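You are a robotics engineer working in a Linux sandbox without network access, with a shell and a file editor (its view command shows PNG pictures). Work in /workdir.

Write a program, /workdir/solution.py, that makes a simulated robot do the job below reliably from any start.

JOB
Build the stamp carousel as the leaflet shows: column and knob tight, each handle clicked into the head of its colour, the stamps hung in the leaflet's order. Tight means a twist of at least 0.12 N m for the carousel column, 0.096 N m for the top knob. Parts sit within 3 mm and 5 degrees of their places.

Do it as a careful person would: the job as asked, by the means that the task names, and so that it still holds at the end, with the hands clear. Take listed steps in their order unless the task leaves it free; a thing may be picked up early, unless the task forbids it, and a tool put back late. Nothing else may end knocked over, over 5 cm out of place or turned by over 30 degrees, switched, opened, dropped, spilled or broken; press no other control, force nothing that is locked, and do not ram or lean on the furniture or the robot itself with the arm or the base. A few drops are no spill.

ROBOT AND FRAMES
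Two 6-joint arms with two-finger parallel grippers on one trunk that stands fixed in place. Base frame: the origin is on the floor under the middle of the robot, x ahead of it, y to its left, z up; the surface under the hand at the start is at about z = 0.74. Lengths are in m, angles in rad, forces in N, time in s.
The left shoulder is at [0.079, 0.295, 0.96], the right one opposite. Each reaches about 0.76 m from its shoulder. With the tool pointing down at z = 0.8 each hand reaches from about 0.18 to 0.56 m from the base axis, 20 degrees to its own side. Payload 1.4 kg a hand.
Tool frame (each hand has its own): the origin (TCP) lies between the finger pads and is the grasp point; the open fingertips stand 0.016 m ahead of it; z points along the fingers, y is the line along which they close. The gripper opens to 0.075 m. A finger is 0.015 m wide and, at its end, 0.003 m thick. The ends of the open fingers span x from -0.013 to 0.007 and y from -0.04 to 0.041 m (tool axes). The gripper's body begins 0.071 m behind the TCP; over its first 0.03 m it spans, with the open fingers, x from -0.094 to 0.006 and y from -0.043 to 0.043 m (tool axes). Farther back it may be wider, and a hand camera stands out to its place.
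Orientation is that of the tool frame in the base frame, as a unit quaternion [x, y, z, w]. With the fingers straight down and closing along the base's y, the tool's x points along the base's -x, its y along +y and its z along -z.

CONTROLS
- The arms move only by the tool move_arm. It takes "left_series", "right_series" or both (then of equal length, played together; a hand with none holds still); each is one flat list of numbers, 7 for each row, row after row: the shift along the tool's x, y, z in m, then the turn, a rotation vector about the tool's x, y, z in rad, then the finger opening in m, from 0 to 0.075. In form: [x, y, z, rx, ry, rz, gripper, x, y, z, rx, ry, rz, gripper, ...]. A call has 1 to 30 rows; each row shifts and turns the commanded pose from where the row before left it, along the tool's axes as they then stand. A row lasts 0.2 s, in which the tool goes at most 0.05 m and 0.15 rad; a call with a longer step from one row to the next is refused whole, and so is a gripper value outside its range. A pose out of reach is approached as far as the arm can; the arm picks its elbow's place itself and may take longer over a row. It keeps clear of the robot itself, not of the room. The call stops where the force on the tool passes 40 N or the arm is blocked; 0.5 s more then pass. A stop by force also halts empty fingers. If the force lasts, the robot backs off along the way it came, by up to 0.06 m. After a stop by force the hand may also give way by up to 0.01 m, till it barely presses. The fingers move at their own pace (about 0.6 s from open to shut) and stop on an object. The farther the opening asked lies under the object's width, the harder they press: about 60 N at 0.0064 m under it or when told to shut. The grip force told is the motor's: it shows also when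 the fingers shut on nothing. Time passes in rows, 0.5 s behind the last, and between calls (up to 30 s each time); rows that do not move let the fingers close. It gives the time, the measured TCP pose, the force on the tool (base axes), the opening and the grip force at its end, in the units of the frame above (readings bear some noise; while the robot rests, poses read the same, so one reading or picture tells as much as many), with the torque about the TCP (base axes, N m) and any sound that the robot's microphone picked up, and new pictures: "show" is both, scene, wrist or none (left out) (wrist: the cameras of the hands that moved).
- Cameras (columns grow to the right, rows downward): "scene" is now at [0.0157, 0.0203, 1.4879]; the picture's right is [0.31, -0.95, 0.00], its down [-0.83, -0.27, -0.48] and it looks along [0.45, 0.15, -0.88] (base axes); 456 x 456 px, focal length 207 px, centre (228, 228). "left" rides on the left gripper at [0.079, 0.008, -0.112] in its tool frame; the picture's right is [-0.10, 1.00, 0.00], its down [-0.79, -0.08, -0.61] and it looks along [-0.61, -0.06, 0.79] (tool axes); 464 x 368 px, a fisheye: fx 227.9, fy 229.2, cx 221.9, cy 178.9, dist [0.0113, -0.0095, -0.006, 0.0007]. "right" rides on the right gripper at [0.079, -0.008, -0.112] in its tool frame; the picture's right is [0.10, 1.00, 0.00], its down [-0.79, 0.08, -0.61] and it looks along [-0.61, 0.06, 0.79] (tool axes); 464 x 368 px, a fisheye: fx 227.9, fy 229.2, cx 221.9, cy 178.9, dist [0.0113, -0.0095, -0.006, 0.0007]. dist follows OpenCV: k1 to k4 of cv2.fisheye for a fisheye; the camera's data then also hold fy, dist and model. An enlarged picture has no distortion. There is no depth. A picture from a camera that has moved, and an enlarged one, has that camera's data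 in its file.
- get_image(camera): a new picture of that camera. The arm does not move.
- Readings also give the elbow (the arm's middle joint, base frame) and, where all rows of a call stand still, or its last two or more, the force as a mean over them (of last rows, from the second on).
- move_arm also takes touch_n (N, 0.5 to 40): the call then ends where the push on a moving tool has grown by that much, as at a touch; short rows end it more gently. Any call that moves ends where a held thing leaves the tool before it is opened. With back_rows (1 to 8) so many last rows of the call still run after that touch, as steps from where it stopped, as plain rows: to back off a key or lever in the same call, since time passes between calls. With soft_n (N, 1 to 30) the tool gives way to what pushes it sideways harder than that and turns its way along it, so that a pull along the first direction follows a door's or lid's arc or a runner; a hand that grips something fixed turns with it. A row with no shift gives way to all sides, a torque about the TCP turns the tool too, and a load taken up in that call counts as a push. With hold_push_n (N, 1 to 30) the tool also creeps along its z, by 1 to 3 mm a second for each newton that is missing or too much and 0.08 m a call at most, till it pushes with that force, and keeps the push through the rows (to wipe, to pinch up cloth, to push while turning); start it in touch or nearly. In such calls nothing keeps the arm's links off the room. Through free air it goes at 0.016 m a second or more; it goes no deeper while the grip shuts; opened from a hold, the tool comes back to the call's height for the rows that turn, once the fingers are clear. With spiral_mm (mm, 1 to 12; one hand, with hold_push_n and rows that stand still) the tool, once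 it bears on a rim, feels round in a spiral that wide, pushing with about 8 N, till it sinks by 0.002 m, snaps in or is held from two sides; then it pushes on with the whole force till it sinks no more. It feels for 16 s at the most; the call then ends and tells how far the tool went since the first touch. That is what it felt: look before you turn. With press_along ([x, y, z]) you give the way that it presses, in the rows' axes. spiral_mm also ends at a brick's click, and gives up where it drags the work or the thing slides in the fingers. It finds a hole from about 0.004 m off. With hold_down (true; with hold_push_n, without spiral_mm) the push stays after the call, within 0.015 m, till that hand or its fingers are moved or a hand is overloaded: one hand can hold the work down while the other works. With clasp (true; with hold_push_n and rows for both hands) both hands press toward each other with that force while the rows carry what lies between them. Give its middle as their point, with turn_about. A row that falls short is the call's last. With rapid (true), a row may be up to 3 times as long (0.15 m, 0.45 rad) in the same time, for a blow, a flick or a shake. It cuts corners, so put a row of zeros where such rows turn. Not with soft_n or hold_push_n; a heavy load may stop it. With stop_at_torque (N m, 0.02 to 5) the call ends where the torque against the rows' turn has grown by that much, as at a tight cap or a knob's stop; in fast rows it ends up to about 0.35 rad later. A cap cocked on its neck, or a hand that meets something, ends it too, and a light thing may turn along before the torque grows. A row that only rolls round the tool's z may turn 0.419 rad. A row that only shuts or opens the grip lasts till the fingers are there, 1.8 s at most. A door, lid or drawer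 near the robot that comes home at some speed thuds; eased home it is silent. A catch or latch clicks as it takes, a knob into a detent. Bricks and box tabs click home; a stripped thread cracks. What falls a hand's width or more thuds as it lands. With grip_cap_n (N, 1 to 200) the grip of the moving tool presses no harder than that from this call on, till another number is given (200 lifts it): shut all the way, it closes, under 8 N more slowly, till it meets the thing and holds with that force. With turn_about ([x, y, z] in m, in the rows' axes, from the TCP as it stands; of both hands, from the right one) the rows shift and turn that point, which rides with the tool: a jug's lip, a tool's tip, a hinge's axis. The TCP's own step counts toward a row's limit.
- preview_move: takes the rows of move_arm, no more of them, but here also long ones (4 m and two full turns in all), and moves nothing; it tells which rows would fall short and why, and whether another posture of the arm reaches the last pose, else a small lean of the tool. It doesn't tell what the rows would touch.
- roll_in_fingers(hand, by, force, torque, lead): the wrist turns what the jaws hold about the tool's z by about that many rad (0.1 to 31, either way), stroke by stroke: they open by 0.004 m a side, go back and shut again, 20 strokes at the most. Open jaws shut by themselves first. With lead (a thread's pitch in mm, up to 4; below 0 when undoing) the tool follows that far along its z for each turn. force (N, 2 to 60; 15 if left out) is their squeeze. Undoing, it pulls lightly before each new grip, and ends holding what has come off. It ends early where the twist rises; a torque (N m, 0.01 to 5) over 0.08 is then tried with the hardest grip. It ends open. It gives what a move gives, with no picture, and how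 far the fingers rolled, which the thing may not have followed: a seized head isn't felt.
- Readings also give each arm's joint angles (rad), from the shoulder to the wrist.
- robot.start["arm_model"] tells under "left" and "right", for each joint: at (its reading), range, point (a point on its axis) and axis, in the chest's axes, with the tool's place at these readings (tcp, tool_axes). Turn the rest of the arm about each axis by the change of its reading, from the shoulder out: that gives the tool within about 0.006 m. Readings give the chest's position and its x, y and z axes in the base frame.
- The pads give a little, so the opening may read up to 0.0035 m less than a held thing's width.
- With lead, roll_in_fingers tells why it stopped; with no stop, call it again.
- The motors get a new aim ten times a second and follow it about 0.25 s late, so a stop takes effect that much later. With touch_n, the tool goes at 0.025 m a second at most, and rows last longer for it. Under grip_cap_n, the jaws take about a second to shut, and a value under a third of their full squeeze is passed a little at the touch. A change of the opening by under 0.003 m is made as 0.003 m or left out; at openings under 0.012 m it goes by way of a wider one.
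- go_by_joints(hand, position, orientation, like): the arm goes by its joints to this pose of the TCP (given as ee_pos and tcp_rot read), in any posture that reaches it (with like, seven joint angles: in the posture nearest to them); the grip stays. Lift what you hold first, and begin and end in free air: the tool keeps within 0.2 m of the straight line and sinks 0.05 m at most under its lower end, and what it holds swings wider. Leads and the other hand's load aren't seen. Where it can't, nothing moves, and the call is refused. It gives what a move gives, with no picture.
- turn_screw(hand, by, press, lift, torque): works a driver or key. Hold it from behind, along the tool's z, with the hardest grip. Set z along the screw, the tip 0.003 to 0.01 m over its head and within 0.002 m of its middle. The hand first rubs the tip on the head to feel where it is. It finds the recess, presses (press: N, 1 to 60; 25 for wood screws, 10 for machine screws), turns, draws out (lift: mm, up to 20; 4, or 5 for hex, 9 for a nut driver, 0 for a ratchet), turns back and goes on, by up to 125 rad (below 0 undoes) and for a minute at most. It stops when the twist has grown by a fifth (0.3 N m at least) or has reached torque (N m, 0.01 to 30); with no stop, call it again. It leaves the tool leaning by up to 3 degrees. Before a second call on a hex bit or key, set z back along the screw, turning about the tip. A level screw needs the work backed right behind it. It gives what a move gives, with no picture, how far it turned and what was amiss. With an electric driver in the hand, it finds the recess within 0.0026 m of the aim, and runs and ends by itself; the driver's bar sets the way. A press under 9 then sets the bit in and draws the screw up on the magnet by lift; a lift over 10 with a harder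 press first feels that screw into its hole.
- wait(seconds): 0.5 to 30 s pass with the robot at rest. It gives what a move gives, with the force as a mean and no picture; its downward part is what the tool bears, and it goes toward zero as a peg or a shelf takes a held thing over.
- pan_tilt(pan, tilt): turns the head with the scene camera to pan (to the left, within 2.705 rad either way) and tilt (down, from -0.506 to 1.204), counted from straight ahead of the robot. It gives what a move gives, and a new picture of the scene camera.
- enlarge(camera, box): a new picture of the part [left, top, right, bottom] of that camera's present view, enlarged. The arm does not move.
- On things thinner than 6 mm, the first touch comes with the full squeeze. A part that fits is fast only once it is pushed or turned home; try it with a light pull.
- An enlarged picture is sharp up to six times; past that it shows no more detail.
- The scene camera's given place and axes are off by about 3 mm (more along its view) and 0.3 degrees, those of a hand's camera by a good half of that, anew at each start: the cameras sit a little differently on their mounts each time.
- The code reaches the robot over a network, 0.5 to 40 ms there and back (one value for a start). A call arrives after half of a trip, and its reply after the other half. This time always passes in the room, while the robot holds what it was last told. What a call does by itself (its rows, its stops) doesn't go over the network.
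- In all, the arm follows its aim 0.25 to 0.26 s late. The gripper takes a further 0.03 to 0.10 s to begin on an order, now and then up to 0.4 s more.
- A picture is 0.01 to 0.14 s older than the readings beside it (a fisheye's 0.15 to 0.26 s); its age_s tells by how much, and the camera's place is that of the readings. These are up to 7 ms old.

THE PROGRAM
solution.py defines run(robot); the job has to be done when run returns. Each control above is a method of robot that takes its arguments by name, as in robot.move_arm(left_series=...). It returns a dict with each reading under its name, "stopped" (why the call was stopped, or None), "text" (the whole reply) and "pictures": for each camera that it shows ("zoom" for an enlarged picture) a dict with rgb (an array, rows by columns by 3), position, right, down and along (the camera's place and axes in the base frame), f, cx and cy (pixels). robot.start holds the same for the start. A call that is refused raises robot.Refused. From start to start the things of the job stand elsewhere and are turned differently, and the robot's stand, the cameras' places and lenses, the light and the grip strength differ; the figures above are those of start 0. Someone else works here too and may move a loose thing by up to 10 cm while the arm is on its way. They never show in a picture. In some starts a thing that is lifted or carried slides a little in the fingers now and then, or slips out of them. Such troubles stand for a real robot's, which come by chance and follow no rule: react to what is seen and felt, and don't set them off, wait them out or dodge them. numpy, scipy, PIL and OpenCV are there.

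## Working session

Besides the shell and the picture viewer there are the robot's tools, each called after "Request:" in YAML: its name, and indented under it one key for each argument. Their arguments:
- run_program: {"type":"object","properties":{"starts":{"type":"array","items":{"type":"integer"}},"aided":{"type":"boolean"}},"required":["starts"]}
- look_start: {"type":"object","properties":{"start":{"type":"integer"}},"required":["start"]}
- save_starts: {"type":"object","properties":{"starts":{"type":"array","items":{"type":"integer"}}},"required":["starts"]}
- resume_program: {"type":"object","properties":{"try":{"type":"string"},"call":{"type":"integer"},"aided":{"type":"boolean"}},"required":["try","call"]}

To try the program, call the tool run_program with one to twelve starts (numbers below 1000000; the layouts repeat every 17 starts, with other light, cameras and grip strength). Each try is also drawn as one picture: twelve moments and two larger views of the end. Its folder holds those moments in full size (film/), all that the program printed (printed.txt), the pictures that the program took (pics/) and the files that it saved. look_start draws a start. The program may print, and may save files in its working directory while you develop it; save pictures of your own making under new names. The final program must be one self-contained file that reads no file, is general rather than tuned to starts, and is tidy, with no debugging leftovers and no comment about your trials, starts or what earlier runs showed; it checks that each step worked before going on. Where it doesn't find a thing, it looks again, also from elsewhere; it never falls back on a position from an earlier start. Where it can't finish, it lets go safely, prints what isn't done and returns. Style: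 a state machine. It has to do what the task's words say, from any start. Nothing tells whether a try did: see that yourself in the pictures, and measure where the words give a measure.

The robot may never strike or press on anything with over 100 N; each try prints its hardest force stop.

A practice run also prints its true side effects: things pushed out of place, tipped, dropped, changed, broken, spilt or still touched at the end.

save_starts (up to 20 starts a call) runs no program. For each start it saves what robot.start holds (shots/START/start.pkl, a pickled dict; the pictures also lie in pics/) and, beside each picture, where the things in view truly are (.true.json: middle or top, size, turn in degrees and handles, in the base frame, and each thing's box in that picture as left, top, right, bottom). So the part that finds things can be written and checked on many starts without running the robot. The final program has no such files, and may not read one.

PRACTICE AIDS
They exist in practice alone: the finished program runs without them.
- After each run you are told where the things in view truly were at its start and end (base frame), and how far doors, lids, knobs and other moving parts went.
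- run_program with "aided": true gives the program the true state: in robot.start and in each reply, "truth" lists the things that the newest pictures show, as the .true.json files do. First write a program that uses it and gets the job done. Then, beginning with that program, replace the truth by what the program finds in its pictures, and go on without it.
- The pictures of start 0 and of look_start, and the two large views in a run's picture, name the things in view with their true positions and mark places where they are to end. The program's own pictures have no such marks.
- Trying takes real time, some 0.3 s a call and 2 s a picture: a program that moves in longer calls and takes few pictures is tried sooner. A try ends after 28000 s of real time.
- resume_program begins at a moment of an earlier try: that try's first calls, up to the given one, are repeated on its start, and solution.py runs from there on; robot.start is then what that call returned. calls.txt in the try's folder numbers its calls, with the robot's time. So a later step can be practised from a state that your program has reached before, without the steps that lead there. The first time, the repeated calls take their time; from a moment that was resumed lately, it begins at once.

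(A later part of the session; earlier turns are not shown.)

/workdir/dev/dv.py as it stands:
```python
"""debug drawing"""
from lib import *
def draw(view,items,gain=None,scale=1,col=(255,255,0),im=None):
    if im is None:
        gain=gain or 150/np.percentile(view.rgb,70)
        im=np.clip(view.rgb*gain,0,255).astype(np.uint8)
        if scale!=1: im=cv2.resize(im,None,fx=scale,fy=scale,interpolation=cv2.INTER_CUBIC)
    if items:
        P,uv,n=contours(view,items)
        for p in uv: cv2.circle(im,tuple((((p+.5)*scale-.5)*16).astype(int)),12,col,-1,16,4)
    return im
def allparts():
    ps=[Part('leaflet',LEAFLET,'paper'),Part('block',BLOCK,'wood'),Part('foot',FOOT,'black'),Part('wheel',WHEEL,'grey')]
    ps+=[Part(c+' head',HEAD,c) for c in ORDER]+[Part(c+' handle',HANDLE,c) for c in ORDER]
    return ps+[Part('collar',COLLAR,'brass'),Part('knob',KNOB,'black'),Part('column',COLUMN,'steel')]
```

```bash
cd /workdir/dev; cat src/35_planning.py; cat src/25_finding.py
```

```text
# ---------------------------------------------------------------- planning

LEANS, HEADINGS = np.radians([*range(-140, 141, 5), 52.5, 57.5]), np.radians(np.arange(0, 360, 10))
BACK_OFF = 0.045
PLATFORM, NEXT_BENCH = (Slab((200, 1000, 200), []), pose(p=(0.078, 0, 0.675))), Slab((900, 400, 80), [])

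# Where a part may be gripped, best first: the height on its axis, how far that point lies ahead of the TCP,
# and the gap beside it for each open finger.
GRIPS = {HEAD: [(13, 8, 5), (19, 12, 4)], COLLAR: [(7, 11.5, 5)], KNOB: [(21, 7, 5), (22, 11, 4)],
         WHEEL: [(14, 9, 5), (18, 11, 5)], FOOT: [(29, 11, 5)], COLUMN: [(80, 8.5, 5), (60, 8.5, 4), (40, 9.5, 3.5)],
         HANDLE: [(51.5, 8, 5), (52, 11, 3.5), (27, 10, 5), (27, 12.5, 2.5)]}


def hand_balls(opening):
    """Balls (x, y, z, radius) that stand for the hand, in the tool frame; those farther back are padded more."""
    balls = [(x, y, -0.083, 0.012) for x in np.linspace(-0.082, -0.006, 4) for y in (-0.033, 0, 0.033)]
    balls += [(-0.044, 0, -0.125, 0.04), (-0.044, 0, -0.175, 0.04), (0.04, 0, -0.125, 0.014)]
    balls += [(0.088 + x, y, -0.124 + z, 0.008) for y in (-0.015, 0, 0.015)
              for x, z in ((0.0015, 0.01), (0.01, -0.0015), (-0.0015, -0.01), (-0.01, 0.0015))]
    for z in np.array([15, 12, 8.5, 4.5, 0, -6, -13, -21, -30, -40, -50, -60]) / 1000:
        x0, x1, y0, y1 = (np.interp(-z, -FINGER[:, 0], column) for column in FINGER.T[1:])
        r = (y1 - y0) / 2
        balls += [(x, s * (opening / 2 + y0 + r), z, r) for s in (1, -1) for x in np.linspace(x0 - r, x1 + r, 5)]
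    balls = np.array(balls)
    balls[:, 3] += 0.035 * np.maximum(-balls[:, 2] - 0.01, 0)
    return balls


def skin_balls(shape, T=np.eye(4)):
    P = carry(T, shape.skin(0.012))
    return np.c_[P, np.zeros(len(P))]


def backed(T, by=BACK_OFF):
    return T @ pose(p=-by * UP)


class Grasp:
    """A way to hold a part, whatever its spin: which grip of its shape, and the lean against its axis."""

    def __init__(self, arm, shape, grip, lean):
        self.arm, self.shape, self.grip, self.lean = arm, shape, grip, lean
        self.height, self.depth, gap = np.array(GRIPS[shape][grip]) / 1000
        self.width = 2 * shape.radius_at(self.height)
        self.opening = max(self.width + 2 * gap, 0.0125)

    def tool(self, heading):
        """The tool's pose in the part's frame."""
        return pose(tool_axes(heading, self.lean), self.height * UP) @ pose(p=(0.001, 0, -self.depth))


class Room:
    """What is known of the table, and which moves are free on it."""

    def __init__(self):
        parts = [Part('leaflet', LEAFLET, 'paper'), Part('block', BLOCK, 'wood'), Part('foot', FOOT, 'black'),
                 Part('wheel', WHEEL, 'grey'), *(Part(colour + ' head', HEAD, colour) for colour in ORDER),
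                 *(Part(colour + ' handle', HANDLE, colour) for colour in ORDER), Part('collar', COLLAR, 'brass'),
                 Part('knob', KNOB, 'black'), Part('column', COLUMN, 'steel')]
        self.parts = {part.name: part for part in parts}
        self.fences, self.ground = [PLATFORM], None

    def __getitem__(self, name):
        return self.parts[name]

    def group(self, part):
        """The parts that move as one with this one."""
        return [other for other in self.parts.values() if other is part or other.built and part.built]

    def items(self, skip=()):
        return [part.item for part in self.parts.values() if part.T is not None and part not in skip]

    def stake_out(self):
        """Take the ground that the parts lie on as safe table, and fence off the work beside it."""
        places = np.array([part.place[:2] for part in self.parts.values() if part.T is not None and part.shape is not LEAFLET])
        self.ground = np.array([places.min(0), places.max(0)])
        self.fences = [PLATFORM, (NEXT_BENCH, pose(p=(0.5, self.ground[1, 1] + 0.305, TABLE)))]

    def inland(self, P):
        """How far points lie inside the safe ground."""
        return np.minimum(P[..., :2] - self.ground[0], self.ground[1] - P[..., :2]).min(-1)

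    def spots(self, part, count=40):
        """Places on the table with the most room round them, and how much room each has."""
        P = np.stack(np.meshgrid(*(np.arange(low, high, 0.01) for low, high in self.ground.T), [0]), -1).reshape(-1, 3)
        room = np.minimum(self.inland(P) + 0.005, 0.1)
        for shape, T in self.items([part]) + self.fences:
            for z in (0.01, 0.025, 0.12):
                room = np.minimum(room, shape.distance(carry(inv(T), P + (TABLE + z) * UP)))
        found, merit = [], room - 0.05 * P[:, 0]
        while len(found) < count and room[merit.argmax()] > 0.03:
            k = merit.argmax()
            found.append((P[k], room[k]))
            merit[norm(P - P[k]) < 0.035] = -np.inf
        return found

    def gap(self, T, balls, skip=(), table=True):
        """For each frame, the least gap between its balls and the things, up to 0.03."""
        P = np.einsum('nij,mj->nmi', T[:, :3, :3], balls[:, :3]) + T[:, None, :3, 3]
        return self.gap_at(P, np.broadcast_to(balls[:, 3], P.shape[:2]), skip, table)

    def gap_at(self, P, radius, skip=(), table=True):
        gap = np.minimum(P[..., 2] - TABLE - radius if table else 1 + radius, 0.03)
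        low, high = (P - radius[..., None]).min((0, 1)) - 0.03, (P + radius[..., None]).max((0, 1)) + 0.03
        for shape, T in self.items(skip) + self.fences:
            middle = carry(T, shape.middle)
            if np.all((middle > low - shape.size) & (middle < high + shape.size)):
                near = np.square(P - middle).sum(-1) < np.square(shape.size + radius + 0.03)
                gap[near] = np.minimum(gap[near], shape.distance(carry(inv(T), P[near])) - radius[near])
        return gap.min(-1)

    def link_gap(self, arm, a, skip=()):
        _, points, _ = chain(arm.side, a)
        t = np.linspace(0, 1, 6)[:, None]
        P = carry(arm.cal.base, points[:, 2, None] * t + points[:, 3, None] * (1 - t))
        return self.gap_at(P, np.full(P.shape[:2], 0.055), skip)

    def rate(self, grasp, T, skip=(), rise=0.01, floor=-7.0):
        """How good the grasp is at each heading with the part at T: 0 is ideal, and -inf where it can't be."""
        arm, tool = grasp.arm, T @ grasp.tool(HEADINGS)
        merit = np.full(len(HEADINGS), -np.inf)
        ways = np.stack([tool, backed(tool, 0.02), backed(tool), shifted(tool, rise * UP)])
        a = arm.joints_for(ways)
        ok = ~np.isnan(a).any((0, 2)) & (tool[:, 2, 2] < -0.45) & (np.abs(tool[:, 2, 1]) < 0.7)
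        if not ok.any():
            return merit
        spare = arm.room_to_move(a[:, ok]).min(0) / [0.1, 0.1, 0.3, 0.12, 0.12, 0.15]
        merit[ok] = -np.exp(-spare).sum(1) - 0.5 * (1 + tool[ok, 2, 2]) - 3 * tool[ok, 2, 1] ** 2 - 0.15 * grasp.grip
        merit[ok] -= 0.04 * (a[0, ok, 4] ** 2 + a[0, ok, 5] ** 2)
        ok &= merit > floor
        if ok.any():
            balls = hand_balls(grasp.opening)
            parts = [self.gap(way[ok], balls[which], skip) for way, which in
                     ((ways[0], balls[:, 2] > -0.025), (ways[0], balls[:, 2] < -0.025), (ways[1], ...), (ways[2], ...))]
            gaps = np.array(parts + [self.link_gap(arm, a[0, ok], skip)])
            merit[ok] -= (2 * np.exp(-gaps / np.array([0.0015, 0.003, 0.002, 0.003, 0.005])[:, None])).max(0)
        return np.where(ok & (merit > floor), merit, -np.inf)

    def grasps(self, arms, part, T, leans=LEANS, rise=0.01):
        """The grasps that work with the part at T, with their merits, best first."""
        skip = [] if T is part.T else [part]
        found = [Grasp(arm, part.shape, grip, lean) for arm in arms for grip in range(len(GRIPS[part.shape])) for lean in leans]
        found = [(self.rate(grasp, T, skip, rise).max(), grasp) for grasp in found]
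        return sorted([entry for entry in found if entry[0] > -np.inf], key=lambda entry: -entry[0])

    def match(self, grasps, part, T, rise=0.01):
        """The best of these rated grasps that also works with the part at T, and its merit there and here."""
        best = -np.inf, None
        for merit, grasp in grasps:
            if merit - 0.3 > best[0]:
                there = self.rate(grasp, T, [] if T is part.T else [part], rise).max()
                best = max(best, (merit + there, grasp), key=lambda entry: entry[0])
        return best

    def route(self, arm, goal, opening, load=(), skip=()):
        """Corners of a way to the joint angles goal on which the hand and its load stay clear of everything."""
        def raised(a):
            T = arm.pose_at(a)
            inward = unit(flat(SHOULDER[arm.side] - T[:3, 3]))
            tried = arm.joints_for(np.array([shifted(T, up * UP + pull * inward) for up in (0.025, 0.05, 0.09, 0.14, 0.2)
                                             for pull in (0, 0.4 * up, 0.8 * up + 0.02)]), 0.02).reshape(5, 3, 6)
            return [a] + [next(b for b in row if not np.isnan(b).any()) for row in tried if not np.isnan(row).all()]

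        start = arm.a
        balls = np.vstack([hand_balls(opening), *load])
        routes = [np.array([start, a, (a + b) / 2 + bend, b, goal]) for a in raised(start) for b in raised(goal)
                  for bend in np.array([0, 0.12, 0.3, 0.6])[:, None] * [0, -1, 0.6, 0.4, 0, 0]]
        t = np.linspace(0, 1, 9)[1:, None]
        paths = np.array([np.concatenate([r[:1]] + [a + t * (b - a) for a, b in zip(r, r[1:])]) for r in routes])
        tools = arm.pose_at(paths)
        runs = np.cumsum(np.pad(norm(np.diff(tools[..., :3, 3], axis=1)) + 0.1 * norm(np.diff(paths, axis=1)), [(0, 0), (1, 0)]), 1)
        costs = runs[:, -1] + 9 * (arm.room_to_move(paths[:, 1:-1]).min((1, 2)) < -0.01)
        if len(load):
            costs += 2 * np.maximum(tools[..., 2, 3].max(1) - tools[:, [0, -1], 2, 3].max(1), 0)
        best = np.inf, None
        for k in np.argsort(costs)[:60]:
            if costs[k] > best[0]:
                break
            along = np.linspace(0, runs[k, -1], int(runs[k, -1] / 0.012) + 2)
            path = np.stack([np.interp(along, runs[k] + 1e-9 * np.arange(runs.shape[1]), q) for q in paths[k].T], 1)
            tool = arm.pose_at(path)
            gap = np.minimum(self.gap(tool, balls, skip), self.link_gap(arm, path, skip))
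            need = np.minimum(0.018, np.minimum(gap[0] - 0.001 + 0.2 * along, gap[-1] - 0.001 + 0.2 * along[::-1]))
            cost = costs[k] + 60 * np.maximum(need - gap, 0).max()
            if len(load):
                cost += 5 * np.maximum(0.02 - self.inland(tool[:, :3, 3]), 0).sum() * along[1] / 0.03
            if cost < best[0]:
                best = cost, routes[k], (need - gap).max()
        if best[2] > 0.012:
            raise Setback('no free way for the %s arm' % arm.side)
        return best[1][1:]
# ---------------------------------------------------------------- finding the parts

ORDER = ('red', 'orange', 'yellow', 'green', 'blue', 'purple')

# The ranges of hue, saturation and brightness, all against the grey of the table.
PAINT = {'red': (-14, 9, 0.35, 1, 0, 9), 'orange': (10, 26, 0.48, 1, 0, 9), 'yellow': (36, 62, 0.45, 1, 0, 9),
         'green': (105, 165, 0.28, 1, 0, 9), 'blue': (205, 230, 0.42, 1, 0, 9), 'purple': (240, 290, 0.26, 1, 0, 9),
         'brass': (33, 56, 0.4, 1, 0, 9), 'wood': (23, 38, 0.22, 0.53, 0, 9), 'black': (-60, 300, 0, 0.35, 0, 0.56),
         'grey': (-60, 300, 0, 0.35, 0, 0.9), 'steel': (-60, 300, 0, 0.3, 0.5, 9), 'paper': (-60, 300, 0, 1, 0, 9)}


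class Part:
    """A thing on the table: its pose (None while unknown), and whether it belongs to the carousel yet."""

    def __init__(self, name, shape, colour):
        self.name, self.shape, self.colour = name, shape, colour
        self.T, self.built = None, shape is FOOT

    @property
    def item(self):
        return self.shape, self.T

    @property
    def place(self):
        return carry(self.T, self.shape.bulb)


def painted(hsv, colour):
    h0, h1, s0, s1, v0, v1 = PAINT[colour]
    hue, saturation, value = (hsv[..., 0] + 60) % 360 - 60, hsv[..., 1], hsv[..., 2]
    return (h0 <= hue) & (hue <= h1) & (s0 <= saturation) & (saturation <= s1) & (v0 <= value) & (value <= v1)


class Plan(View):
    """Pictures of the scene camera joined into one that looks straight down."""

    PIXEL, NEAR, FAR = 0.001, np.array([0.1, -0.52]), np.array([0.98, 0.64])

    def __init__(self, views):
        eye = views[0].T[:3, 3]
        height, width = ((self.FAR - self.NEAR) / self.PIXEL).astype(int)
        cy, cx = (self.FAR - eye[:2]) / self.PIXEL
        picture = dict(right=(0, -1, 0), down=(-1, 0, 0), along=(0, 0, -1), position=eye, cx=cx, cy=cy,
                       f=(eye[2] - TABLE - 0.012) / self.PIXEL, rgb=np.zeros((height, width, 3), np.uint8))
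        super().__init__(picture)
        total, weight = 0, 1e-9
        for view in views:
            corners = np.float32([(0, 0), (width, 0), (width, height), (0, height)])
            warp = cv2.getPerspectiveTransform(corners, view.project(self.at_height(corners, TABLE)).astype(np.float32))
            inside = np.pad(np.ones(view.size[::-1] - 2, np.uint8), 1)
            share = (cv2.distanceTransform(inside, cv2.DIST_L1, 3) * (view.f[0] / 1000) ** 3)[..., None]
            layer = cv2.warpPerspective(np.dstack([view.rgb * share, share]).astype(np.float32), warp, (width, height),
                                        flags=cv2.INTER_LINEAR | cv2.WARP_INVERSE_MAP)
            total, weight = total + layer[..., :3], weight + layer[..., 3:]
        super().__init__({**picture, 'rgb': total / weight})
        (u0, v0), (u1, v1) = self.project([(0.58, 0.35, TABLE), (0.3, -0.25, TABLE)]).astype(int)
        self.grey = np.median(self.rgb[v0:v1:3, u0:u1:3].reshape(-1, 3), 0)
        self.taken = np.zeros((height, width), bool)

    def claim(self, shape, T):
        window, mask = self.cover(shape.blocks(), T)
        self.taken[window] |= grown(mask, 1) & (shape is not BLOCK)
        self.slopes[(..., *window)] *= 1 - 0.8 * grown(mask, 2)

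    def put(self, shape, T, uv):
        """T shifted level till the shape's bulb shows at a pixel."""
        bulb = carry(T, shape.bulb)
        return shifted(T, self.at_height(uv, bulb[2]) - bulb)

    def filling(self, mask, shape, T):
        """How much of the shape's cover the mask fills, and how much of the mask spills round it."""
        window, cover = self.cover(shape.blocks(), T)
        area = max(cover.sum(), 1)
        return (mask[window] & cover).sum() / area, (mask[window] & grown(cover, 4) & (cover == 0)).sum() / area

    def by_colour(self, shape, poses, mask):
        """Likely poses of a small part, from the blobs of its colour."""
        _, labels, stats, _ = cv2.connectedComponentsWithStats(grown(~grown(~mask, 5), 5).astype(np.uint8))
        blobs = (labels > 0) & (stats[:, cv2.CC_STAT_AREA] < 5000)[labels]
        depth = cv2.GaussianBlur(cv2.distanceTransform(blobs.astype(np.uint8), cv2.DIST_L2, 5), (0, 0), 2)
        spots = [uv for uv, size in peaks(depth, 20, 20) if size > 0.45 * shape.radius / self.PIXEL]
        tried = [self.put(shape, T, uv) for uv in spots for T in poses]
        found = [search([self], shape, T, 0.008, step=0.002) for T in tried if self.filling(mask, shape, T)[0] > 0.45]
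        return [(match + np.subtract(*self.filling(mask, shape, T)) / 2, T) for match, T in found]

    def by_edges(self, shape, poses, mask, others):
        """Likely poses of a large part, from edges that match its own on all its sides."""
        inner = np.pad(mask[60:-60, 80:-80], [(60, 60), (80, 80)])
        found, share = [], cv2.blur(inner.astype(np.float32), (31, 31))[::2, ::2] ** 2
        if shape is COLUMN:
            spots = self.project([T[:3, 3] for other, T in others if other is not LEAFLET]).astype(np.int32)
            away = cv2.distanceTransform(cv2.fillConvexPoly(np.ones_like(mask, np.uint8), cv2.convexHull(spots), 0), cv2.DIST_L2, 3)
            share /= 1 + (away[::2, ::2] * self.PIXEL / 0.12) ** 4
        for T in poses:
            _, uv, normal = contour(self, shape, T, spacing=5)
            at = self.project(carry(T, shape.bulb)).round().astype(int)
            long, wide = np.linalg.svd(uv - uv.mean(0), full_matrices=False)[2]
            side = np.where(np.abs(normal @ long) > 0.6, 0, np.sign((uv - uv.mean(0)) @ wide))
            match = np.prod([self.matches(uv[side == k], normal[side == k], -at, self.size - 1 - at).clip(0.01)
                             for k in (-1, 0, 1)], 0) ** (1 / 3) * share
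            found += [(merit, self.put(shape, T, 2 * spot)) for spot, merit in peaks(match, 12, 3)]
        return found

    def find(self, part, others, likely=()):
        """The pose at rest, or near a likely one, that the picture bears out best, and how well (0 to 1)."""
        shape, mask = part.shape, painted(self.hsv, part.colour) & ~self.taken
        small = shape.size < 0.04
        if small and part.colour != 'black':
            mask = ~grown(~grown(mask, 6), 6) & ~self.taken
        found = self.by_colour(shape, rests(shape), mask) if small else self.by_edges(shape, rests(shape), mask, others)
        found += [(1.5, T) for T in likely if self.filling(mask, shape, T)[0] > 0.45]
        best = None, 0.0
        for _, T in sorted(found, key=lambda entry: -entry[0])[:24 if shape is COLUMN else 6]:
            match, T = search([self], shape, T, 0.004 if small else 0.013, np.linspace(-0.06, 0.06, 7) * (1 + small))
            if shape is not COLUMN:
                sigma = [0.01, 0.01, 1e-5, 1e-4, 1e-4, 0.2]
                T = fit([self], [(shape, T)], carry(T, shape.bulb), sigma, others, (3, 2, 2))[0] @ T
                match = (self.agreement(shape, T, others) + 2 * match) / 4
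            fill, spill = self.filling(mask, shape, T)
            merit = 2 * match * min(1, (fill - small * spill) / 0.8) * (0.8 if shape is HEAD and slant(T) > 0.3 else 1)
            best = max(best, (T, merit), key=lambda entry: entry[1])
        return best


def rests(shape):
    """The ways that a part may be at rest, each somewhere in the middle of the table."""
    middle = np.array([0.45, 0.1, 0])
    if shape is LEAFLET:
        lean = pose(rot([0, LEAFLET_LEAN - np.pi / 2, 0]), TABLE * UP) @ pose(p=[shape.half[0], 0, 0])
        return [pose(rot(UP * yaw), (x, 0.2, 0)) @ lean for yaw in np.linspace(-0.15, 0.15, 7) for x in (0.58, 0.65)]
    if shape is BLOCK or shape is WHEEL:
        yaws = np.linspace(-0.4, 0.4, 17) if shape is BLOCK else np.arange(12) * np.pi / 36
        return [pose(rot(UP * yaw), middle + TABLE * UP) for yaw in yaws]
    count = 72 if shape is COLUMN else 30
    poses = [shape.resting(tilt, yaw) for tilt in shape.tilts
             for yaw in np.arange(count if np.sin(tilt) > 0.1 else 1) * 2 * np.pi / count]
    return [shifted(T, middle) for T in poses]
```

```bash
cd /workdir/dev; cat src/40_hands.py
```

```text
# ---------------------------------------------------------------- looking, taking and putting

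PARKED = {'left': np.array([0.55, -0.1, 1.75, 1.35, 0, 0]), 'right': np.array([-0.55, -0.1, 1.75, 1.35, 0, 0])}
LEVEL = [0.004, 0.004, 1e-4, 1e-3, 1e-3, 0.08]

# Tool poses from which an arm's calibration begins: x, y (for the left arm), z, heading, lean and sideways lean.
FIRST_LOOKS = ((0.36, 0.3, 0.9, 0, 0, 0), (0.36, 0.15, 0.87, 1.0, 0, 0.3), (0.4, 0.02, 0.9, -1.1, 0.1, -0.2),
               (0.33, 0.12, 0.88, -0.3, -0.25, 0.45), (0.42, 0.12, 0.89, 0, 0.75, 0), (0.38, 0.2, 0.86, -1.3, 0.4, 0))


class Hands:
    """The robot at work on the table: one arm moves at a time, and holds one part at the most."""

    def __init__(self, robot):
        self.robot, self.room = robot, Room()
        self.arms = [Arm(robot, side) for side in ('left', 'right')]
        self.arm = self.held = self.grasp = self.heading = self.hold = None
        self.scene = None

    # seeing

    def enlarged(self, view, camera, P, most=6):
        """An enlarged picture that shows these points."""
        uv = view.project(P) + 0.5
        half = np.clip(np.ptp(uv, axis=0).max(), view.size[0] / most, view.size.min()) / 2
        middle = np.clip((uv.min(0) + uv.max(0)) / 2, half, view.size - half) if view.dist is not None else (uv.min(0) + uv.max(0)) / 2
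        box = [float(v) for v in (*(middle - half), *(middle + half))]
        zoom = View(self.robot.enlarge(camera=camera, box=box)['pictures']['zoom'])
        zoom.T = view.T @ inv(view.told) @ zoom.told
        return zoom

    def plan_view(self):
        self.scene = View(self.robot.pan_tilt(pan=0.15, tilt=0.95)['pictures']['scene'])
        square = np.array([(1, 1, 0), (1, -1, 0), (-1, 1, 0), (-1, -1, 0)])
        tiles = [(x, y, 0.75) + 0.15 * square for x in (0.33, 0.62) for y in (-0.28, -0.02, 0.24, 0.5)]
        if self.room['leaflet'].T is None:
            tiles.append((0.7, 0.15, 0.85) + 0.3 * square)
        return Plan([self.scene] + [self.enlarged(self.scene, 'scene', tile) for tile in tiles])

    def survey(self):
        self.use(None)
        plan, room = self.plan_view(), self.room
        for part in room.parts.values():
            holes = [room['block'].T @ pose(p=(x, y, 0.006)) for x, y, _, _ in BLOCK.marks] if part.shape is HANDLE else []
            part.T, merit = plan.find(part, room.items([part]), holes)
            if part.T is not None:
                plan.claim(*part.item)
        room.stake_out()

    def others(self, skip=()):
        if self.held:
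            self.held.T = self.arm.T @ self.hold
        return self.room.items(skip)

    def look(self, reach=12, doubted=None):
        """Take a picture with the hand, and correct the arm by the things that it shows, but for a doubted one."""
        arm, others = self.arm, self.others()
        picture = arm.reply['pictures'].get(arm.side) or self.robot.get_image(camera=arm.side)['pictures'][arm.side]
        view = View(picture, arm.camera)
        view.mask_hand(arm.T, arm.opening)
        anchors = self.room.items([self.room['leaflet'], self.room['column'], self.held, *(self.room.group(doubted) if doubted else ())])
        support, info = locate(view, anchors, others, reach)
        if support > 0.5:
            arm.cal.learn(arm.q, arm.aim - arm.q, view.T, info)
            arm.cal.base = view.T @ inv(arm.camera) @ arm.cal.base
        view.T = arm.camera
        return view

    def close_up(self, view, P):
        zoom = self.enlarged(view, self.arm.side, P, 5)
        zoom.mask_hand(self.arm.T, self.arm.opening)
        return zoom

    def sight(self, part, views):
        """Refine the pose of a part that is at rest, and tell how well the pictures bear it out."""
        group = self.room.group(part)
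        plain = [member for member in group if member.shape is not COLUMN] or group
        others, lead = self.others(plain), max(plain, key=lambda member: member.shape.radius)
        if lead.shape is COLUMN:
            starts = [(0.006, np.linspace(-0.06, 0.06, 13), 0.0005)]
        else:
            starts = [None, (0.015, np.linspace(-0.5, 0.5, 15), 0.0012)]
        best = -1, None
        for start in starts:
            M = search(views, *lead.item, *start[:2], others, start[2])[1] @ inv(lead.T) if start else np.eye(4)
            fine, support, _ = fit(views, [(member.shape, M @ member.T) for member in plain], carry(M, lead.place), LEVEL,
                                   others, (2, 2) if lead.shape is COLUMN else (6, 4, 2, 2))
            best = max(best, (support, fine @ M), key=lambda entry: entry[0])
            if support > 0.72:
                break
        for member in group:
            member.T = best[1] @ member.T
        return best[0]

    def check_hold(self, views, reaches=(14, 8, 5, 3, 2, 2)):
        """Refine the pose of the held part in the hand. Its depth is kept unless it has clearly slid."""
        part, tool = self.held, self.arm.T
        others, about = self.others([part]), carry(part.T, self.grasp.height * UP)
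        for depth, tilt in ((0.002, 0.05), (0.00005, 0.003)):
            M, support, _ = fit(views, [part.item], about, [0.003, 0.002, depth, 0.003, tilt, 0.003], others, reaches, tool[:3, :3])
            if abs((carry(M, about) - about) @ tool[:3, 2]) > 0.0018 or norm(rotvec(M[:3, :3])) * part.shape.length > 0.0012:
                break
        part.T = M @ part.T
        self.hold = inv(tool) @ part.T
        return support

    # moving

    def use(self, arm):
        """Make this the arm at work, and park the other."""
        for other in self.arms:
            if other is not arm and np.abs(other.a - PARKED[other.side]).max() > 0.15:
                known = self.room.ground is not None
                other.move(other.paced(self.room.route(other, PARKED[other.side], other.grip) if known else [PARKED[other.side]]))
        self.arm = arm

    def travel(self, tool, opening=None):
        arm = self.arm
        arm.cal.use(arm.cal.x)
        goal = arm.joints_for(tool, 0.0)
        if np.isnan(goal).any():
            raise Setback('a pose is out of reach of the %s arm' % arm.side)
        if self.held:
            corners = self.room.route(arm, goal, arm.opening, [skin_balls(self.held.shape, self.hold)], [self.held])
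            arm.move(arm.paced(corners, 0.022, 0.1), show='wrist')
        else:
            arm.move(arm.paced(self.room.route(arm, goal, opening or arm.grip)), opening, show='wrist')

    def calibrate(self, arm):
        self.use(arm)
        s = 1 if arm.side == 'left' else -1
        for x, y, z, heading, lean, aside in FIRST_LOOKS:
            out = np.arctan2(s * y - SHOULDER[arm.side][1], x - SHOULDER[arm.side][0])
            tool = pose(rot(s * aside * bearing(out)) @ tool_axes(out + s * heading, lean), (x, s * y, z))
            if not np.isnan(arm.joints_for(tool)).any():
                self.travel(tool, 0.075)
                self.look((40, 40, 20, 20, 12)[min(len(arm.cal.sightings), 4)])

    def take(self, part, grasp, heading=None):
        """Close the fingers on a part, after a look at it from close by."""
        arm = grasp.arm
        self.use(arm)
        if heading is None:
            heading = HEADINGS[self.room.rate(grasp, part.T).argmax()]
        G = grasp.tool(heading)
        self.travel(backed(part.T @ G), grasp.opening)
        if self.sight(part, [self.look()]) < 0.4:
            raise Setback('the %s is not where it was' % part.name)
        tool, tips = part.T @ G, 0.012 * UP
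        arm.move(arm.line(backed(tool, 0.02)))
        arm.settle(backed(tool, 0.02), tips, 0.0008, 3)
        arm.move(arm.line(tool, step=0.004), least=1)
        arm.settle(tool, tips, 0.0008, 2)
        arm.set_grip(0.0)
        if abs(arm.opening + 0.0015 - grasp.width) > 0.003:
            raise Setback('the fingers did not close well on the %s' % part.name)
        self.held, self.grasp, self.heading, self.hold = part, grasp, heading, inv(arm.T) @ part.T
        at, axis = carry(self.hold, grasp.height * UP), self.hold[:3, 2]
        self.hold = moved(self.hold, np.r_[0, -at[1], 0, swing(axis, unit(axis * [1, 0, 1]))], at)

    def lift(self, by):
        arm = self.arm
        arm.move(arm.line(shifted(arm.T, by * UP), step=0.005), least=1, show='wrist')

    def release(self):
        arm, part = self.arm, self.held
        part.T = arm.T @ self.hold
        arm.weight = 0.0
        arm.set_grip(self.grasp.opening)
        self.held = None

    def withdraw(self):
        arm = self.arm
        arm.move(arm.line(backed(arm.T)), least=1, show='wrist')

    def spun(self, goal, rise=0.01):
        """The goal for the held part, turned about its own axis as suits the arm best."""
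        merit = self.room.rate(self.grasp, goal, [self.held], rise)
        if merit.max() == -np.inf:
            raise Setback('the %s cannot be put there' % self.held.name)
        return goal @ pose(rot(UP * (HEADINGS[merit.argmax()] - self.heading)))

    def carry_to(self, T):
        """Bring the held part to the pose T and look at it there."""
        self.travel(T @ inv(self.hold))
        return self.look()

    def transfer(self, part, grasp, goal):
        """Move a part to another place on the table."""
        self.take(part, grasp)
        self.lift(0.012)
        goal = self.spun(goal)
        view = self.carry_to(shifted(goal, 0.015 * UP))
        if self.check_hold([view], (6, 4, 2, 2)) < 0.3:
            raise Setback('the %s is not in the fingers as it was' % part.name)
        arm = self.arm
        arm.move(arm.line(shifted(goal, -0.001 * UP) @ inv(self.hold), step=0.004), least=1)
        self.release()
        part.T = shifted(goal, flat(part.place - carry(goal, part.shape.bulb)))
        self.withdraw()
        if self.sight(part, [self.look()]) < 0.4:
            raise Setback('the %s did not stay where it was put' % part.name)

    def shift(self, part, worth, least=-np.inf, upright=True):
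        """Move a part to the free place where worth(T) is highest, if that is over least."""
        room = self.room
        picks = room.grasps(self.arms, part, part.T)
        picks = [entry for arm in self.arms for entry in [entry for entry in picks if entry[1].arm is arm][:8]]
        picks = sorted([(0.3 * merit, grasp) for merit, grasp in picks], key=lambda entry: -entry[0])
        yaws = [0] if upright else np.arange(12) * np.pi / 6
        best = least, None, None
        for spot, free in room.spots(part):
            crowd = 0.5 * np.exp((0.035 - free) / 0.015) + 0.3 * norm(flat(spot - part.place))
            for yaw in yaws if -0.3 - crowd > best[0] else ():
                T = shifted(part.shape.resting(0 if upright else part.shape.tilts[-1], yaw), spot)
                T = shifted(T, flat(spot - carry(T, part.shape.middle)))
                if room.gap(T[None], skin_balls(part.shape), [part], False)[0] < 0.012:
                    continue
                value = worth(T) - crowd
                if value > best[0]:
                    merit, grasp = room.match(picks, part, T)
                    best = max(best, (value + 0.25 * merit, grasp, T), key=lambda entry: entry[0])
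        if best[1]:
            self.transfer(part, *best[1:])
        return bool(best[1])

    def choose(self, part, puts, upright=True):
        """The best of these rated grasps with which to take a part, which is first moved if none is good where it is."""
        room = self.room
        for _ in range(2):
            merit, grasp = room.match(puts, part, part.T)
            if not puts or merit > puts[0][0] - 1.0:
                break
            if not self.shift(part, lambda T: room.match(puts[:5], part, T)[0], merit, upright):
                break
        merit, grasp = room.match(puts, part, part.T)
        if grasp is None:
            raise Setback('no way to take the %s' % part.name)
        return grasp

    def height_on(self, base):
        return carry(inv(base.T) @ self.arm.T, self.hold[:3, 3])[2]

    def lower(self, base, height, force=0.0, **options):
        """Move the held part along the axis of another to a height on it, and tell how far over that it stays."""
        arm, now = self.arm, self.arm.T @ self.hold
        goal = turned(now, swing(now[:3, 2], base.T[:3, 2]), now[:3, 3])
        goal[:3, 3] = carry(base.T, height * UP)
        arm.follow(arm.line(goal @ inv(self.hold), self.hold[:3, 3], 0.0025), force=-force * UP, **options)
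        return self.height_on(base) - height

    def aim_at(self, base, height):
        """Correct the held part and the part under it by a close-up of where they will meet."""
        part, view = self.held, self.look()
        box = np.array([(x, y, 0) for x in (-1, 1) for y in (-1, 1)]) * 0.022
        zoom = self.close_up(view, np.vstack([part.place + box, carry(base.T, height * UP - 0.02 * UP) + box]))
        if self.check_hold([view, zoom]) < 0.3:
            raise Setback('the %s is not in the fingers as it was' % part.name)
        return self.sight(base, [view, zoom])

    def enter(self, base, mouth, depth=0.004):
        """Find the way into or onto a part that the held one meets at the height mouth."""
        arm = self.arm
        for attempt in range(6):
            self.lower(base, mouth + 0.005)
            aside = 0.001 * bearing(2.4 * attempt) * (attempt > 1)
            there = arm.take_aim(self.hold[:3, 3], carry(base.T, (mouth - 0.001) * UP) + aside)
            arm.follow(np.linspace(arm.a, there, 4)[1:])
            if self.lower(base, mouth - depth, 1.0) < depth / 2:
                return
        raise Setback('the %s does not go onto the %s' % (self.held.name, base.name))

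    def twist(self, base, end, pitch=0.0, force=0.0, most=4.0):
        """Turn the hand about the axis of a part till the wrist nears one end of its range; gives the torque that it met."""
        arm = self.arm
        by = np.clip(arm.cal.x[Calibration.OFFSET][5] + 1.85 * end - arm.a[5], -most, most)
        now = arm.T @ self.hold
        turns = np.linspace(0, by, int(abs(by) / 0.13) + 2)[1:, None]
        start = turned(now, swing(now[:3, 2], UP), now[:3, 3])
        poses = pose(rot(turns * UP) @ start[:3, :3], flat(base.place) + (now[2, 3] + pitch * turns / (2 * np.pi)) * UP)
        path = arm.joints_for(poses @ inv(self.hold), 0.0)
        if np.isnan(path).any():
            raise Setback('the hand cannot turn round the %s' % base.name)
        return end * arm.follow(path, force=-force * UP)[0][5] * STIFFNESS[5] / 1.15
```

```bash
cd /workdir/dev; cat src/20_vision.py; cat dbg.py; cat ../solution.py
```

```text
# ---------------------------------------------------------------- seeing

GAMMA = 1.5


class View:
    """A picture with its camera; T is the camera's pose (x right, y down, z along)."""

    CONTRAST = np.float32([[0.58, 1.1, 0.6], [0.58, -1.1, 0.6], [0.58, 0, -1.2]]) / GAMMA

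    def __init__(self, picture, T=None):
        self.rgb = picture['rgb']
        axes = np.column_stack([picture['right'], picture['down'], picture['along']])
        self.told = pose(Rot.from_matrix(axes).as_matrix(), picture['position'])
        self.T = self.told if T is None else T
        self.f = np.array([picture['f'], picture.get('fy', picture['f'])])
        self.c = np.array([picture['cx'], picture['cy']]) - 0.5
        self.dist = picture['dist'] if picture.get('model') == 'fisheye' else None
        self.size = np.array(self.rgb.shape[1::-1])
        self.light = cv2.GaussianBlur((self.rgb.astype(np.float32) + 25) ** GAMMA, (0, 0), 0.8)
        self.blind = np.zeros(self.rgb.shape[:2], bool)

    def project(self, P):
        d = (np.asarray(P) - self.T[:3, 3]) @ self.T[:3, :3]
        if self.dist is None:
            return self.c + self.f * d[..., :2] / np.maximum(d[..., 2:], 1e-4)
        r = np.linalg.norm(d[..., :2], axis=-1, keepdims=True) + 1e-12
        t = np.arctan2(r, d[..., 2:])
        return self.c + self.f * d[..., :2] / r * t * np.polyval([*self.dist[::-1], 1], np.minimum(t, 1.5) ** 2)

    def ray(self, uv):
        m = (np.asarray(uv, float) - self.c) / self.f
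        if self.dist is None:
            d = np.concatenate([m, np.ones_like(m[..., :1])], -1)
        else:
            t = r = np.linalg.norm(m, axis=-1, keepdims=True) + 1e-12
            for _ in range(5):
                t = r / np.polyval([*self.dist[::-1], 1], t * t)
            d = np.concatenate([m / r * np.sin(t), np.cos(t)], -1)
        return d / np.linalg.norm(d, axis=-1, keepdims=True) @ self.T[:3, :3].T

    def at_height(self, uv, z):
        d = self.ray(uv)
        return self.T[:3, 3] + d * ((z - self.T[2, 3]) / d[..., 2:])

    def shows(self, uv, border=2):
        ok = np.all((uv >= border) & (uv < self.size - 1 - border), axis=-1)
        ij = np.clip(np.nan_to_num(uv), 0, self.size - 1).round().astype(int)
        return ok & ~self.blind[ij[..., 1], ij[..., 0]]

    def cover(self, blocks, T):
        """The pixels that convex blocks cover, as a window of the picture and a mask in it."""
        if self.dist is not None:
            blocks = [np.concatenate([(b[:, None] * t + b * (1 - t)).reshape(-1, 3) for t in (0.5, 0.25)])
                      if len(b) == 8 else b for b in blocks]
        corners = [np.clip(self.project(carry(T, block)), -3000, 3000) for block in blocks]
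        low = np.clip(np.vstack(corners).min(0) - 8, 0, self.size - 1).astype(int)
        high = np.clip(np.vstack(corners).max(0) + 9, low + 1, self.size).astype(int)
        mask = np.zeros((high - low)[::-1], np.uint8)
        for uv in corners:
            cv2.fillConvexPoly(mask, cv2.convexHull((16 * (uv - low)).astype(np.int32)), 1, shift=4)
        return np.s_[low[1]:high[1], low[0]:high[0]], mask

    def mask(self, blocks, T, rim=2):
        window, mask = self.cover(blocks, T)
        self.blind[window] |= grown(mask, rim)

    def mask_hand(self, tool, opening):
        self.mask(hand_blocks(opening), tool, int(1.5 + 0.008 * self.f[0]))
        if self.dist is not None:
            self.blind[int(self.c[1] + 0.45 * self.f[1]):] = True

    def sample(self, uv):
        uv = uv.astype(np.float32)
        return cv2.remap(self.light, uv[..., 0], uv[..., 1], cv2.INTER_LINEAR, borderMode=cv2.BORDER_REPLICATE)

    @cached_property
    def hsv(self):
        return cv2.cvtColor(cv2.GaussianBlur((self.rgb / self.grey).astype(np.float32), (0, 0), 1), cv2.COLOR_RGB2HSV)

    @cached_property
    def slopes(self):
        """For twelve directions, how much of an edge runs across each, and how much the light rises along it."""
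        tones = np.log(self.light) @ self.CONTRAST
        gx, gy = cv2.Sobel(tones, -1, 1, 0) / 8, cv2.Sobel(tones, -1, 0, 1) / 8
        xx, xy, yy = (gx * gx).sum(2), (gx * gy).sum(2), (gy * gy).sum(2)
        angle, size = 0.5 * np.arctan2(2 * xy, xx - yy), np.sqrt(xx + yy)
        size = np.maximum(size - cv2.GaussianBlur(size, (0, 0), 1.5), 0)
        size = size / (size + 0.006) * ~self.blind
        maps = []
        for way in np.arange(12, dtype=np.float32) * np.pi / 12:
            edge = size * np.cos(2 * (angle - way)).clip(-0.5, 1) ** 3
            rise = edge.clip(0) * np.sign(gx[..., 0] * np.cos(way) + gy[..., 0] * np.sin(way))
            maps.append([cv2.GaussianBlur(layer, (0, 0), 1.1) for layer in (edge, rise)])
        return np.array(maps)

    def matches(self, uv, normal, low, high):
        """How well edge points match at every second shift from low to high."""
        total = np.zeros(((high - low) // 2 + 1)[::-1], np.float32)
        for corner, way in zip(uv.round().astype(int) + low, ways(normal) % 12):
            skip = np.maximum(0, (1 - corner) // 2)
            u, v = corner + 2 * skip
            target = total[skip[1]:, skip[0]:]
            edge = self.slopes[way, 0, v:v + 2 * target.shape[0]:2, u:u + 2 * target.shape[1]:2]
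            target[:edge.shape[0], :edge.shape[1]] += edge
        return total / max(len(uv), 1)

    def match(self, shape, T, shifts, others=()):
        """How well the shape's edges match at each shift in space.

        The shiny column is known best by its steps and by the shade along its sides."""
        P, uv, normal = contour(self, shape, T, others, 3.0)
        u, v = np.clip(self.project(P + shifts[:, None]).round().astype(int), 0, self.size - 1).transpose(2, 0, 1)
        way = ways(normal)
        edge = self.slopes[way % 12, 0, v, u]
        if shape is not COLUMN:
            return edge.sum(1) / max(len(P), 20)
        step = np.abs(normal @ unit(np.subtract(*self.project(carry(T, [0.1 * UP, 0 * UP]))))) > 0.5
        side = edge + np.where(way < 12, -0.35, 0.35) * self.slopes[way % 12, 1, v, u]
        return (2 * edge[:, step].sum(1) / max(step.sum(), 20) + side[:, ~step].sum(1) / max((~step).sum(), 20)) / 3

    def agreement(self, shape, T, others=()):
        """The share of the shape's edge points at which the picture has an edge that runs the same way."""
        _, uv, normal = contour(self, shape, T, others, 3.0)
        if not len(uv):
            return 0.0
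        offset, strength = find_edges(self, uv, normal, 2)
        at, aside = uv + offset[:, None] * normal, np.c_[normal[:, 1], -normal[:, 0]]
        cross = norm(np.diff(np.log(self.sample(np.stack([at - aside, at + aside], 1))), axis=1) @ self.CONTRAST)[:, 0] / 2
        good = np.clip((strength - 2 * cross) / 0.012, 0, 1) * np.exp(-0.5 * (offset / 1.2) ** 2)
        return good.sum() / max(len(uv), 12)


def ways(normal):
    return np.round(np.arctan2(normal[:, 1], normal[:, 0]) / np.pi * 12).astype(int) % 24


def grown(mask, by):
    return cv2.dilate(mask.astype(np.uint8), cv2.getStructuringElement(cv2.MORPH_ELLIPSE, (2 * by + 1,) * 2)) > 0


def peaks(values, apart, count):
    """The pixels of the highest values that lie apart, with these values."""
    values, found = values.copy(), []
    for _ in range(count):
        _, best, _, at = cv2.minMaxLoc(values)
        found.append((np.array(at), best))
        cv2.circle(values, at, apart, -1, -1)
    return found


def contour(view, shape, T, others=(), spacing=4.0):
    """The shape's visible edge points in space, their pixels and their normals in the picture."""
    eye = carry(inv(T), view.T[:3, 3])
    P, D = shape.edges(eye, spacing * norm(eye) / view.f[0])
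    P, D = carry(T, P), D @ T[:3, :3].T
    keep = view.shows(view.project(P))
    for other, To in others:
        if To is not T and keep.any():
            back = inv(To)
            keep[keep] = ~other.hides(carry(back, P[keep]), carry(back, view.T[:3, 3]), 0.0005)
    P, uv = P[keep], view.project(P[keep])
    along = unit(view.project(P + 1e-4 * D[keep]) - uv)
    return P, uv, np.c_[along[:, 1], -along[:, 0]]


def contours(view, items, others=(), spacing=4.0):
    found = [contour(view, shape, T, [*others, *items], spacing) for shape, T in items]
    return [np.concatenate(x) for x in zip(*found)]


def search(views, shape, T, reach, turns=(0,), others=(), step=0.0012):
    """The best match of the shape's edges among level shifts and turns of T, and its pose."""
    span = np.arange(-int(reach / step), int(reach / step) + 1) * step
    shifts = np.stack(np.meshgrid(span, span, [0]), -1).reshape(-1, 3)
    found = []
    for turn in turns if np.sin(slant(T)) > 0.1 or type(shape) is not Round else (0,):
        tried = turned(T, UP * turn, carry(T, shape.bulb))
        match = np.mean([view.match(shape, tried, shifts, others) for view in views], 0)
        found.append((match.max(), shifted(tried, shifts[match.argmax()])))
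    return max(found, key=lambda entry: entry[0])


def find_edges(view, uv, normal, reach):
    """How far along its normal each point lies from the best edge, and that edge's strength."""
    s = np.arange(-reach - 2, reach + 2.01, 0.5)
    line = uv[:, None] + s[None, :, None] * normal[:, None]
    aside = np.c_[normal[:, 1], -normal[:, 0]][:, None]
    light = sum(view.sample(line + k * aside) for k in (-1.2, 0, 1.2))
    tones = light / light.mean(1, keepdims=True) @ view.CONTRAST
    slope = np.linalg.norm(tones[:, 4:] - tones[:, :-4], axis=2) / 2
    s = s[2:-2]
    slope *= view.shows(line[:, 2:-2], 1)
    mid = slope[:, 1:-1]
    peak = (mid >= slope[:, :-2]) & (mid > slope[:, 2:])
    merit = peak * np.sqrt(mid) * np.exp(-0.5 * (s[1:-1] / (0.8 * reach)) ** 2)
    k, rows = merit.argmax(1) + 1, np.arange(len(uv))
    a, b, c = slope[rows, k - 1], slope[rows, k], slope[rows, k + 1]
    return s[k] + 0.25 * np.clip((c - a) / np.maximum(2 * b - a - c, 1e-9), -1, 1), b * (merit.max(1) > 0)


def edge_rows(view, P, uv, normal, about, reach):
    """Weighted least-squares rows that tie a twist of the points to the edges found."""
    offset, strength = find_edges(view, uv, normal, reach)
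    g = np.stack([np.einsum('ij,ij->i', view.project(P + 1e-5 * e) - uv, normal) / 1e-5 for e in np.eye(3)], 1)
    return np.c_[g, np.cross(P - about, g)], offset, np.clip((strength - 0.008) / 0.04, 0, 1)


def solve_robust(J, offset, weight, info, pull, scale):
    x = np.zeros(J.shape[1])
    for k in range(5):
        w = weight / (1 + ((offset - J @ x) / (scale * (2.5, 1.5, 1, 1, 1)[k])) ** 2) ** 2 / (3 * scale) ** 2
        H = J.T @ (w[:, None] * J)
        x = np.linalg.solve(H + info, J.T @ (w * offset) + info @ pull)
    return x, H


def fit(views, items, about, sigma, others=(), reaches=(8, 5, 3, 2), frame=np.eye(3)):
    """The rigid motion, with spread sigma about a point, that lays the items' edges on the pictures'.

    Also gives the share of edge points that were found, and how firmly they fix the motion."""
    M = np.eye(4)
    B = np.kron(np.eye(2), frame)
    info = B @ np.diag(1 / np.square(sigma)) @ B.T
    support, H = 0.0, np.zeros((6, 6))
    for reach in reaches:
        centre = carry(M, about)
        seen = [(view, contours(view, [(shape, M @ T) for shape, T in items], others)) for view in views]
        rows = [edge_rows(view, *edges, centre, reach) for view, edges in seen if len(edges[0])]
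        if not rows:
            return M, 0.0, H
        J, offset, weight = (np.concatenate(x) for x in zip(*rows))
        x, H = solve_robust(J, offset, weight, info, -np.r_[centre - about, rotvec(M[:3, :3])], max(0.6, reach / 4))
        M = moved(M, x, centre)
        support = np.sum((weight > 0.15) & (np.abs(offset - J @ x) < 1.2)) / max(len(J), 12)
    return M, support, H


def locate(view, items, others, reach):
    """Correct a camera's pose, which may be off by so many pixels, by the things that it shows."""
    def turn_to(roll):
        view.T = given @ pose(rot(UP * roll))
        _, uv, normal = contours(view, items, others)
        near = np.array([reach, reach])
        spot, match = peaks(view.matches(uv, normal, -near, near), 1, 1)[0]
        if not len(uv):
            return 0.0, given
        return match, turned(view.T, swing(view.ray(uv.mean(0) + 2 * spot - near), view.ray(uv.mean(0))), view.T[:3, 3])

    given = view.T
    starts = [turn_to(roll) for roll in np.linspace(-0.12, 0.12, 9)] if reach > 8 else [(1, given)]
    best = given, 0.0, np.zeros((6, 6))
    for _, view.T in sorted(starts, key=lambda entry: -entry[0])[:3]:
        sigma = np.repeat([0.015, 0.05] if reach > 8 else [0.003, 0.01], 3)
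        M, support, H = fit([view], items, view.T[:3, 3], sigma, others, (12, 10, 8, 5, 3, 2, 2) if reach > 8 else (5, 3, 2, 2))
        best = max(best, (inv(M) @ view.T, support, 9 * H), key=lambda entry: entry[1])
    view.T = best[0]
    return best[1:]
"""experiment harness: call counting, checkpoints, overlays"""
from lib import *
import lib,pickle,time,os,io
from dv import draw
np.set_printoptions(precision=1,suppress=True,linewidth=190)
SH={n:getattr(lib,n) for n in dir(lib) if n.isupper() and isinstance(getattr(lib,n),(Round,Slab))}
class Rob:
    def __init__(s,r,n=0): s.r,s.n,s.start,s.Refused=r,n,r.start,r.Refused;s.truth=r.start.get('truth');s.clock=r.start['clock']
    def __getattr__(s,k):
        def f(**kw):
            s.n+=1;rep=getattr(s.r,k)(**kw);s.clock=rep.get('clock',s.clock);s.last=rep
            if rep.get('truth'): s.truth=rep['truth']
            for key in rep:
                if 'sound' in key or 'heard' in key: print('  [%d] %s: %s'%(s.n,key,rep[key]))
            return rep
        return f
class Pk(pickle.Pickler):
    def persistent_id(s,o):
        if isinstance(o,Rob): return 'robot'
        if isinstance(o,(Round,Slab)):
            for n,v in SH.items():
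                if v is o: return n
def save(H,name):
    with open('ck_%s.pkl'%name,'wb') as f: Pk(f).dump((H.robot.n,H))
    print('== checkpoint %s at call %d'%(name,H.robot.n))
def load(robot,path):
    R=Rob(robot)
    class U(pickle.Unpickler):
        def persistent_load(s,k): return R if k=='robot' else SH[k]
    R.n,H=U(open('/workdir/runs/'+path,'rb')).load()
    return H
CNT=[0]
def snap(H,view,tag,items=None):
    CNT[0]+=1;im=draw(view,H.others() if items is None else items,scale=1.5)
    cv2.putText(im,'%d %s'%(H.robot.n,tag),(5,22),0,.7,(0,255,0),2);cv2.imwrite('v%02d.png'%CNT[0],im[...,::-1])
def scene(H,P,half=.08):
    z=H.enlarged(H.scene,'scene',np.array(P)+half*np.array([(1,1,0),(1,-1,0),(-1,1,0),(-1,-1,0)]));return z
def mm(v): return np.asarray(v)*1000
def diff(A,B,about=(0,0,0)): return np.r_[carry(A,about)-carry(B,about),rotvec(A[:3,:3]@B[:3,:3].T)]*1000
def best_grasp(H,part,leans,goals=(),grips=None,arms=None,rise=.01):
    best=(-np.inf,)
    for A in arms or H.arms:
        for k in grips or range(len(GRIPS[part.shape])):
            for l in leans:
                g=Grasp(A,part.shape,k,l);m=H.room.rate(g,part.T).max()
                if m>best[0]:
                    m+=sum(H.room.rate(g,T,[part],rise).max() for T in goals)
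                    if m>best[0]: best=(m,g)
    print('grasp',part.name,'%.2f'%best[0],best[1].arm.side,best[1].grip,round(np.degrees(best[1].lean)));return best[1]

def trace(H):
    """print the results of sight / check_hold / look"""
    C=type(H);s0,c0,l0=C.sight,C.check_hold,lib.locate
    def sight(self,part,views,*a,**k):
        T=part.T;r=s0(self,part,views,*a,**k);print('  [%d] sight %s %.2f'%(self.robot.n,part.name,r),diff(part.T,T,part.shape.bulb)[[0,1,2,5]])
        if SNAP[0]: snap(self,views[-1],'sight %s %.2f'%(part.name,r))
        return r
    def check_hold(self,views,*a,**k):
        h=self.hold;r=c0(self,views,*a,**k);print('  [%d] hold %.2f'%(self.robot.n,r),diff(self.hold,h,self.grasp.height*UP))
        if SNAP[0]: snap(self,views[-1],'hold %.2f'%r)
        return r
    def loc(view,*a):
        T=view.T;r=l0(view,*a)
        if VERB[0] or r[0]<.6: print('  [%d] locate %.2f'%(H.robot.n,r[0]),diff(view.T,T,(0,0,.15)))
        return r
    C.sight,C.check_hold,lib.locate=sight,check_hold,loc
SNAP=[1];VERB=[1]
def tru(H,name):
    for t in H.robot.truth or ():
        if name in t['name']: print('  truth',{k:v for k,v in t.items() if k in('name','centre','yaw','tilt')})
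def tail(r):
    t=r['text'];t=t[t.find('head pan'):].split('\n')[1:];any(t) and print('   >>',' | '.join(t)[:300], '| stopped:',r['stopped'])

def trace2(H):
    C=type(H);l0=C.lower
    def lower(self,base,height,*a,**k):
        r=l0(self,base,height,*a,**k);P=inv(base.T)@self.arm.T@self.hold
        print('  [%d] lower %.1f ->'%(self.robot.n,height*1e3),mm((self.arm.T@self.hold)[:3,3]-base.T[:3,3]),mm((self.arm.T@self.hold)[:2,2]));return r
    C.lower=lower
def band(L,tag):
    a=L.a;out=[]
    for s in (1,-1,1,-1):
        l=L.lead.copy();sh,run=L.follow(np.linspace(L.a,a+s*np.array([1,-1,-1,1,1,1])*.012,5)[1:]);out.append(sh+np.where(run>0,l[0],l[1]))
    print(tag,'mid',mm(np.mean(out,0)),'half',mm(np.abs(out[0]+out[2]-out[1]-out[3])/4),'per N',mm(jacobian(L.side,a)[2]/STIFFNESS))

LOG=[]
def logfric():
    f0=Arm.follow
    def follow(self,path,grip=None,force=(0,0,0),dwell=2,**o):
        l=self.lead.copy();a0=self.a;short,run=f0(self,path,grip,force,dwell,**o)
        P=np.array([a0,*path]);LOG.append(dict(side=self.side,a=self.a,q=self.q,lead=l,short=short,run=run,force=np.array(force),w=self.weight,path=P,who=sys._getframe(1).f_code.co_name+'/'+sys._getframe(2).f_code.co_name))
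        pickle.dump(LOG,open('fric.pkl','wb'));return short,run
    Arm.follow=follow
import sys
import sys; sys.path.insert(0,'/workdir/dev')
from dbg import *
def run(robot):
    H=Hands(Rob(robot));logfric();rng=np.random.default_rng(int(abs(robot.start['left_ee_pos'][0])*1e4))
    H.room.fences=[PLATFORM]
    for A in H.arms:
        H.use(A);s=1 if A.side=='left' else -1;n=0
        while n<22:
            out=-s*rng.uniform(-.1,.8);r=rng.uniform(.28,.66);T=pose(rot(rng.uniform(-.4,.4)*bearing(out))@tool_axes(out+rng.uniform(-1.5,1.5),rng.uniform(-.4,1.)),flat(SHOULDER[A.side])+r*bearing(out)+rng.uniform(.86,.92)*UP)
            a=A.joints_for(T,.1)
            if np.isnan(a).any() or T[0,3]>.52 or T[0,3]<.33 or T[1,3]>.4 or H.room.gap(T[None],hand_balls(.075))[0]<.029 or T[2,2]>-.5: continue
            n+=1
            try:
                A.follow(A.paced([a]))
                for k in range(3):
                    d=rng.choice([-1,1],6)*rng.uniform(.012,.03,6)
                    A.follow(np.linspace(A.a,a+d*(k%2==0),5)[1:])
            except Setback as e: print(e)
```

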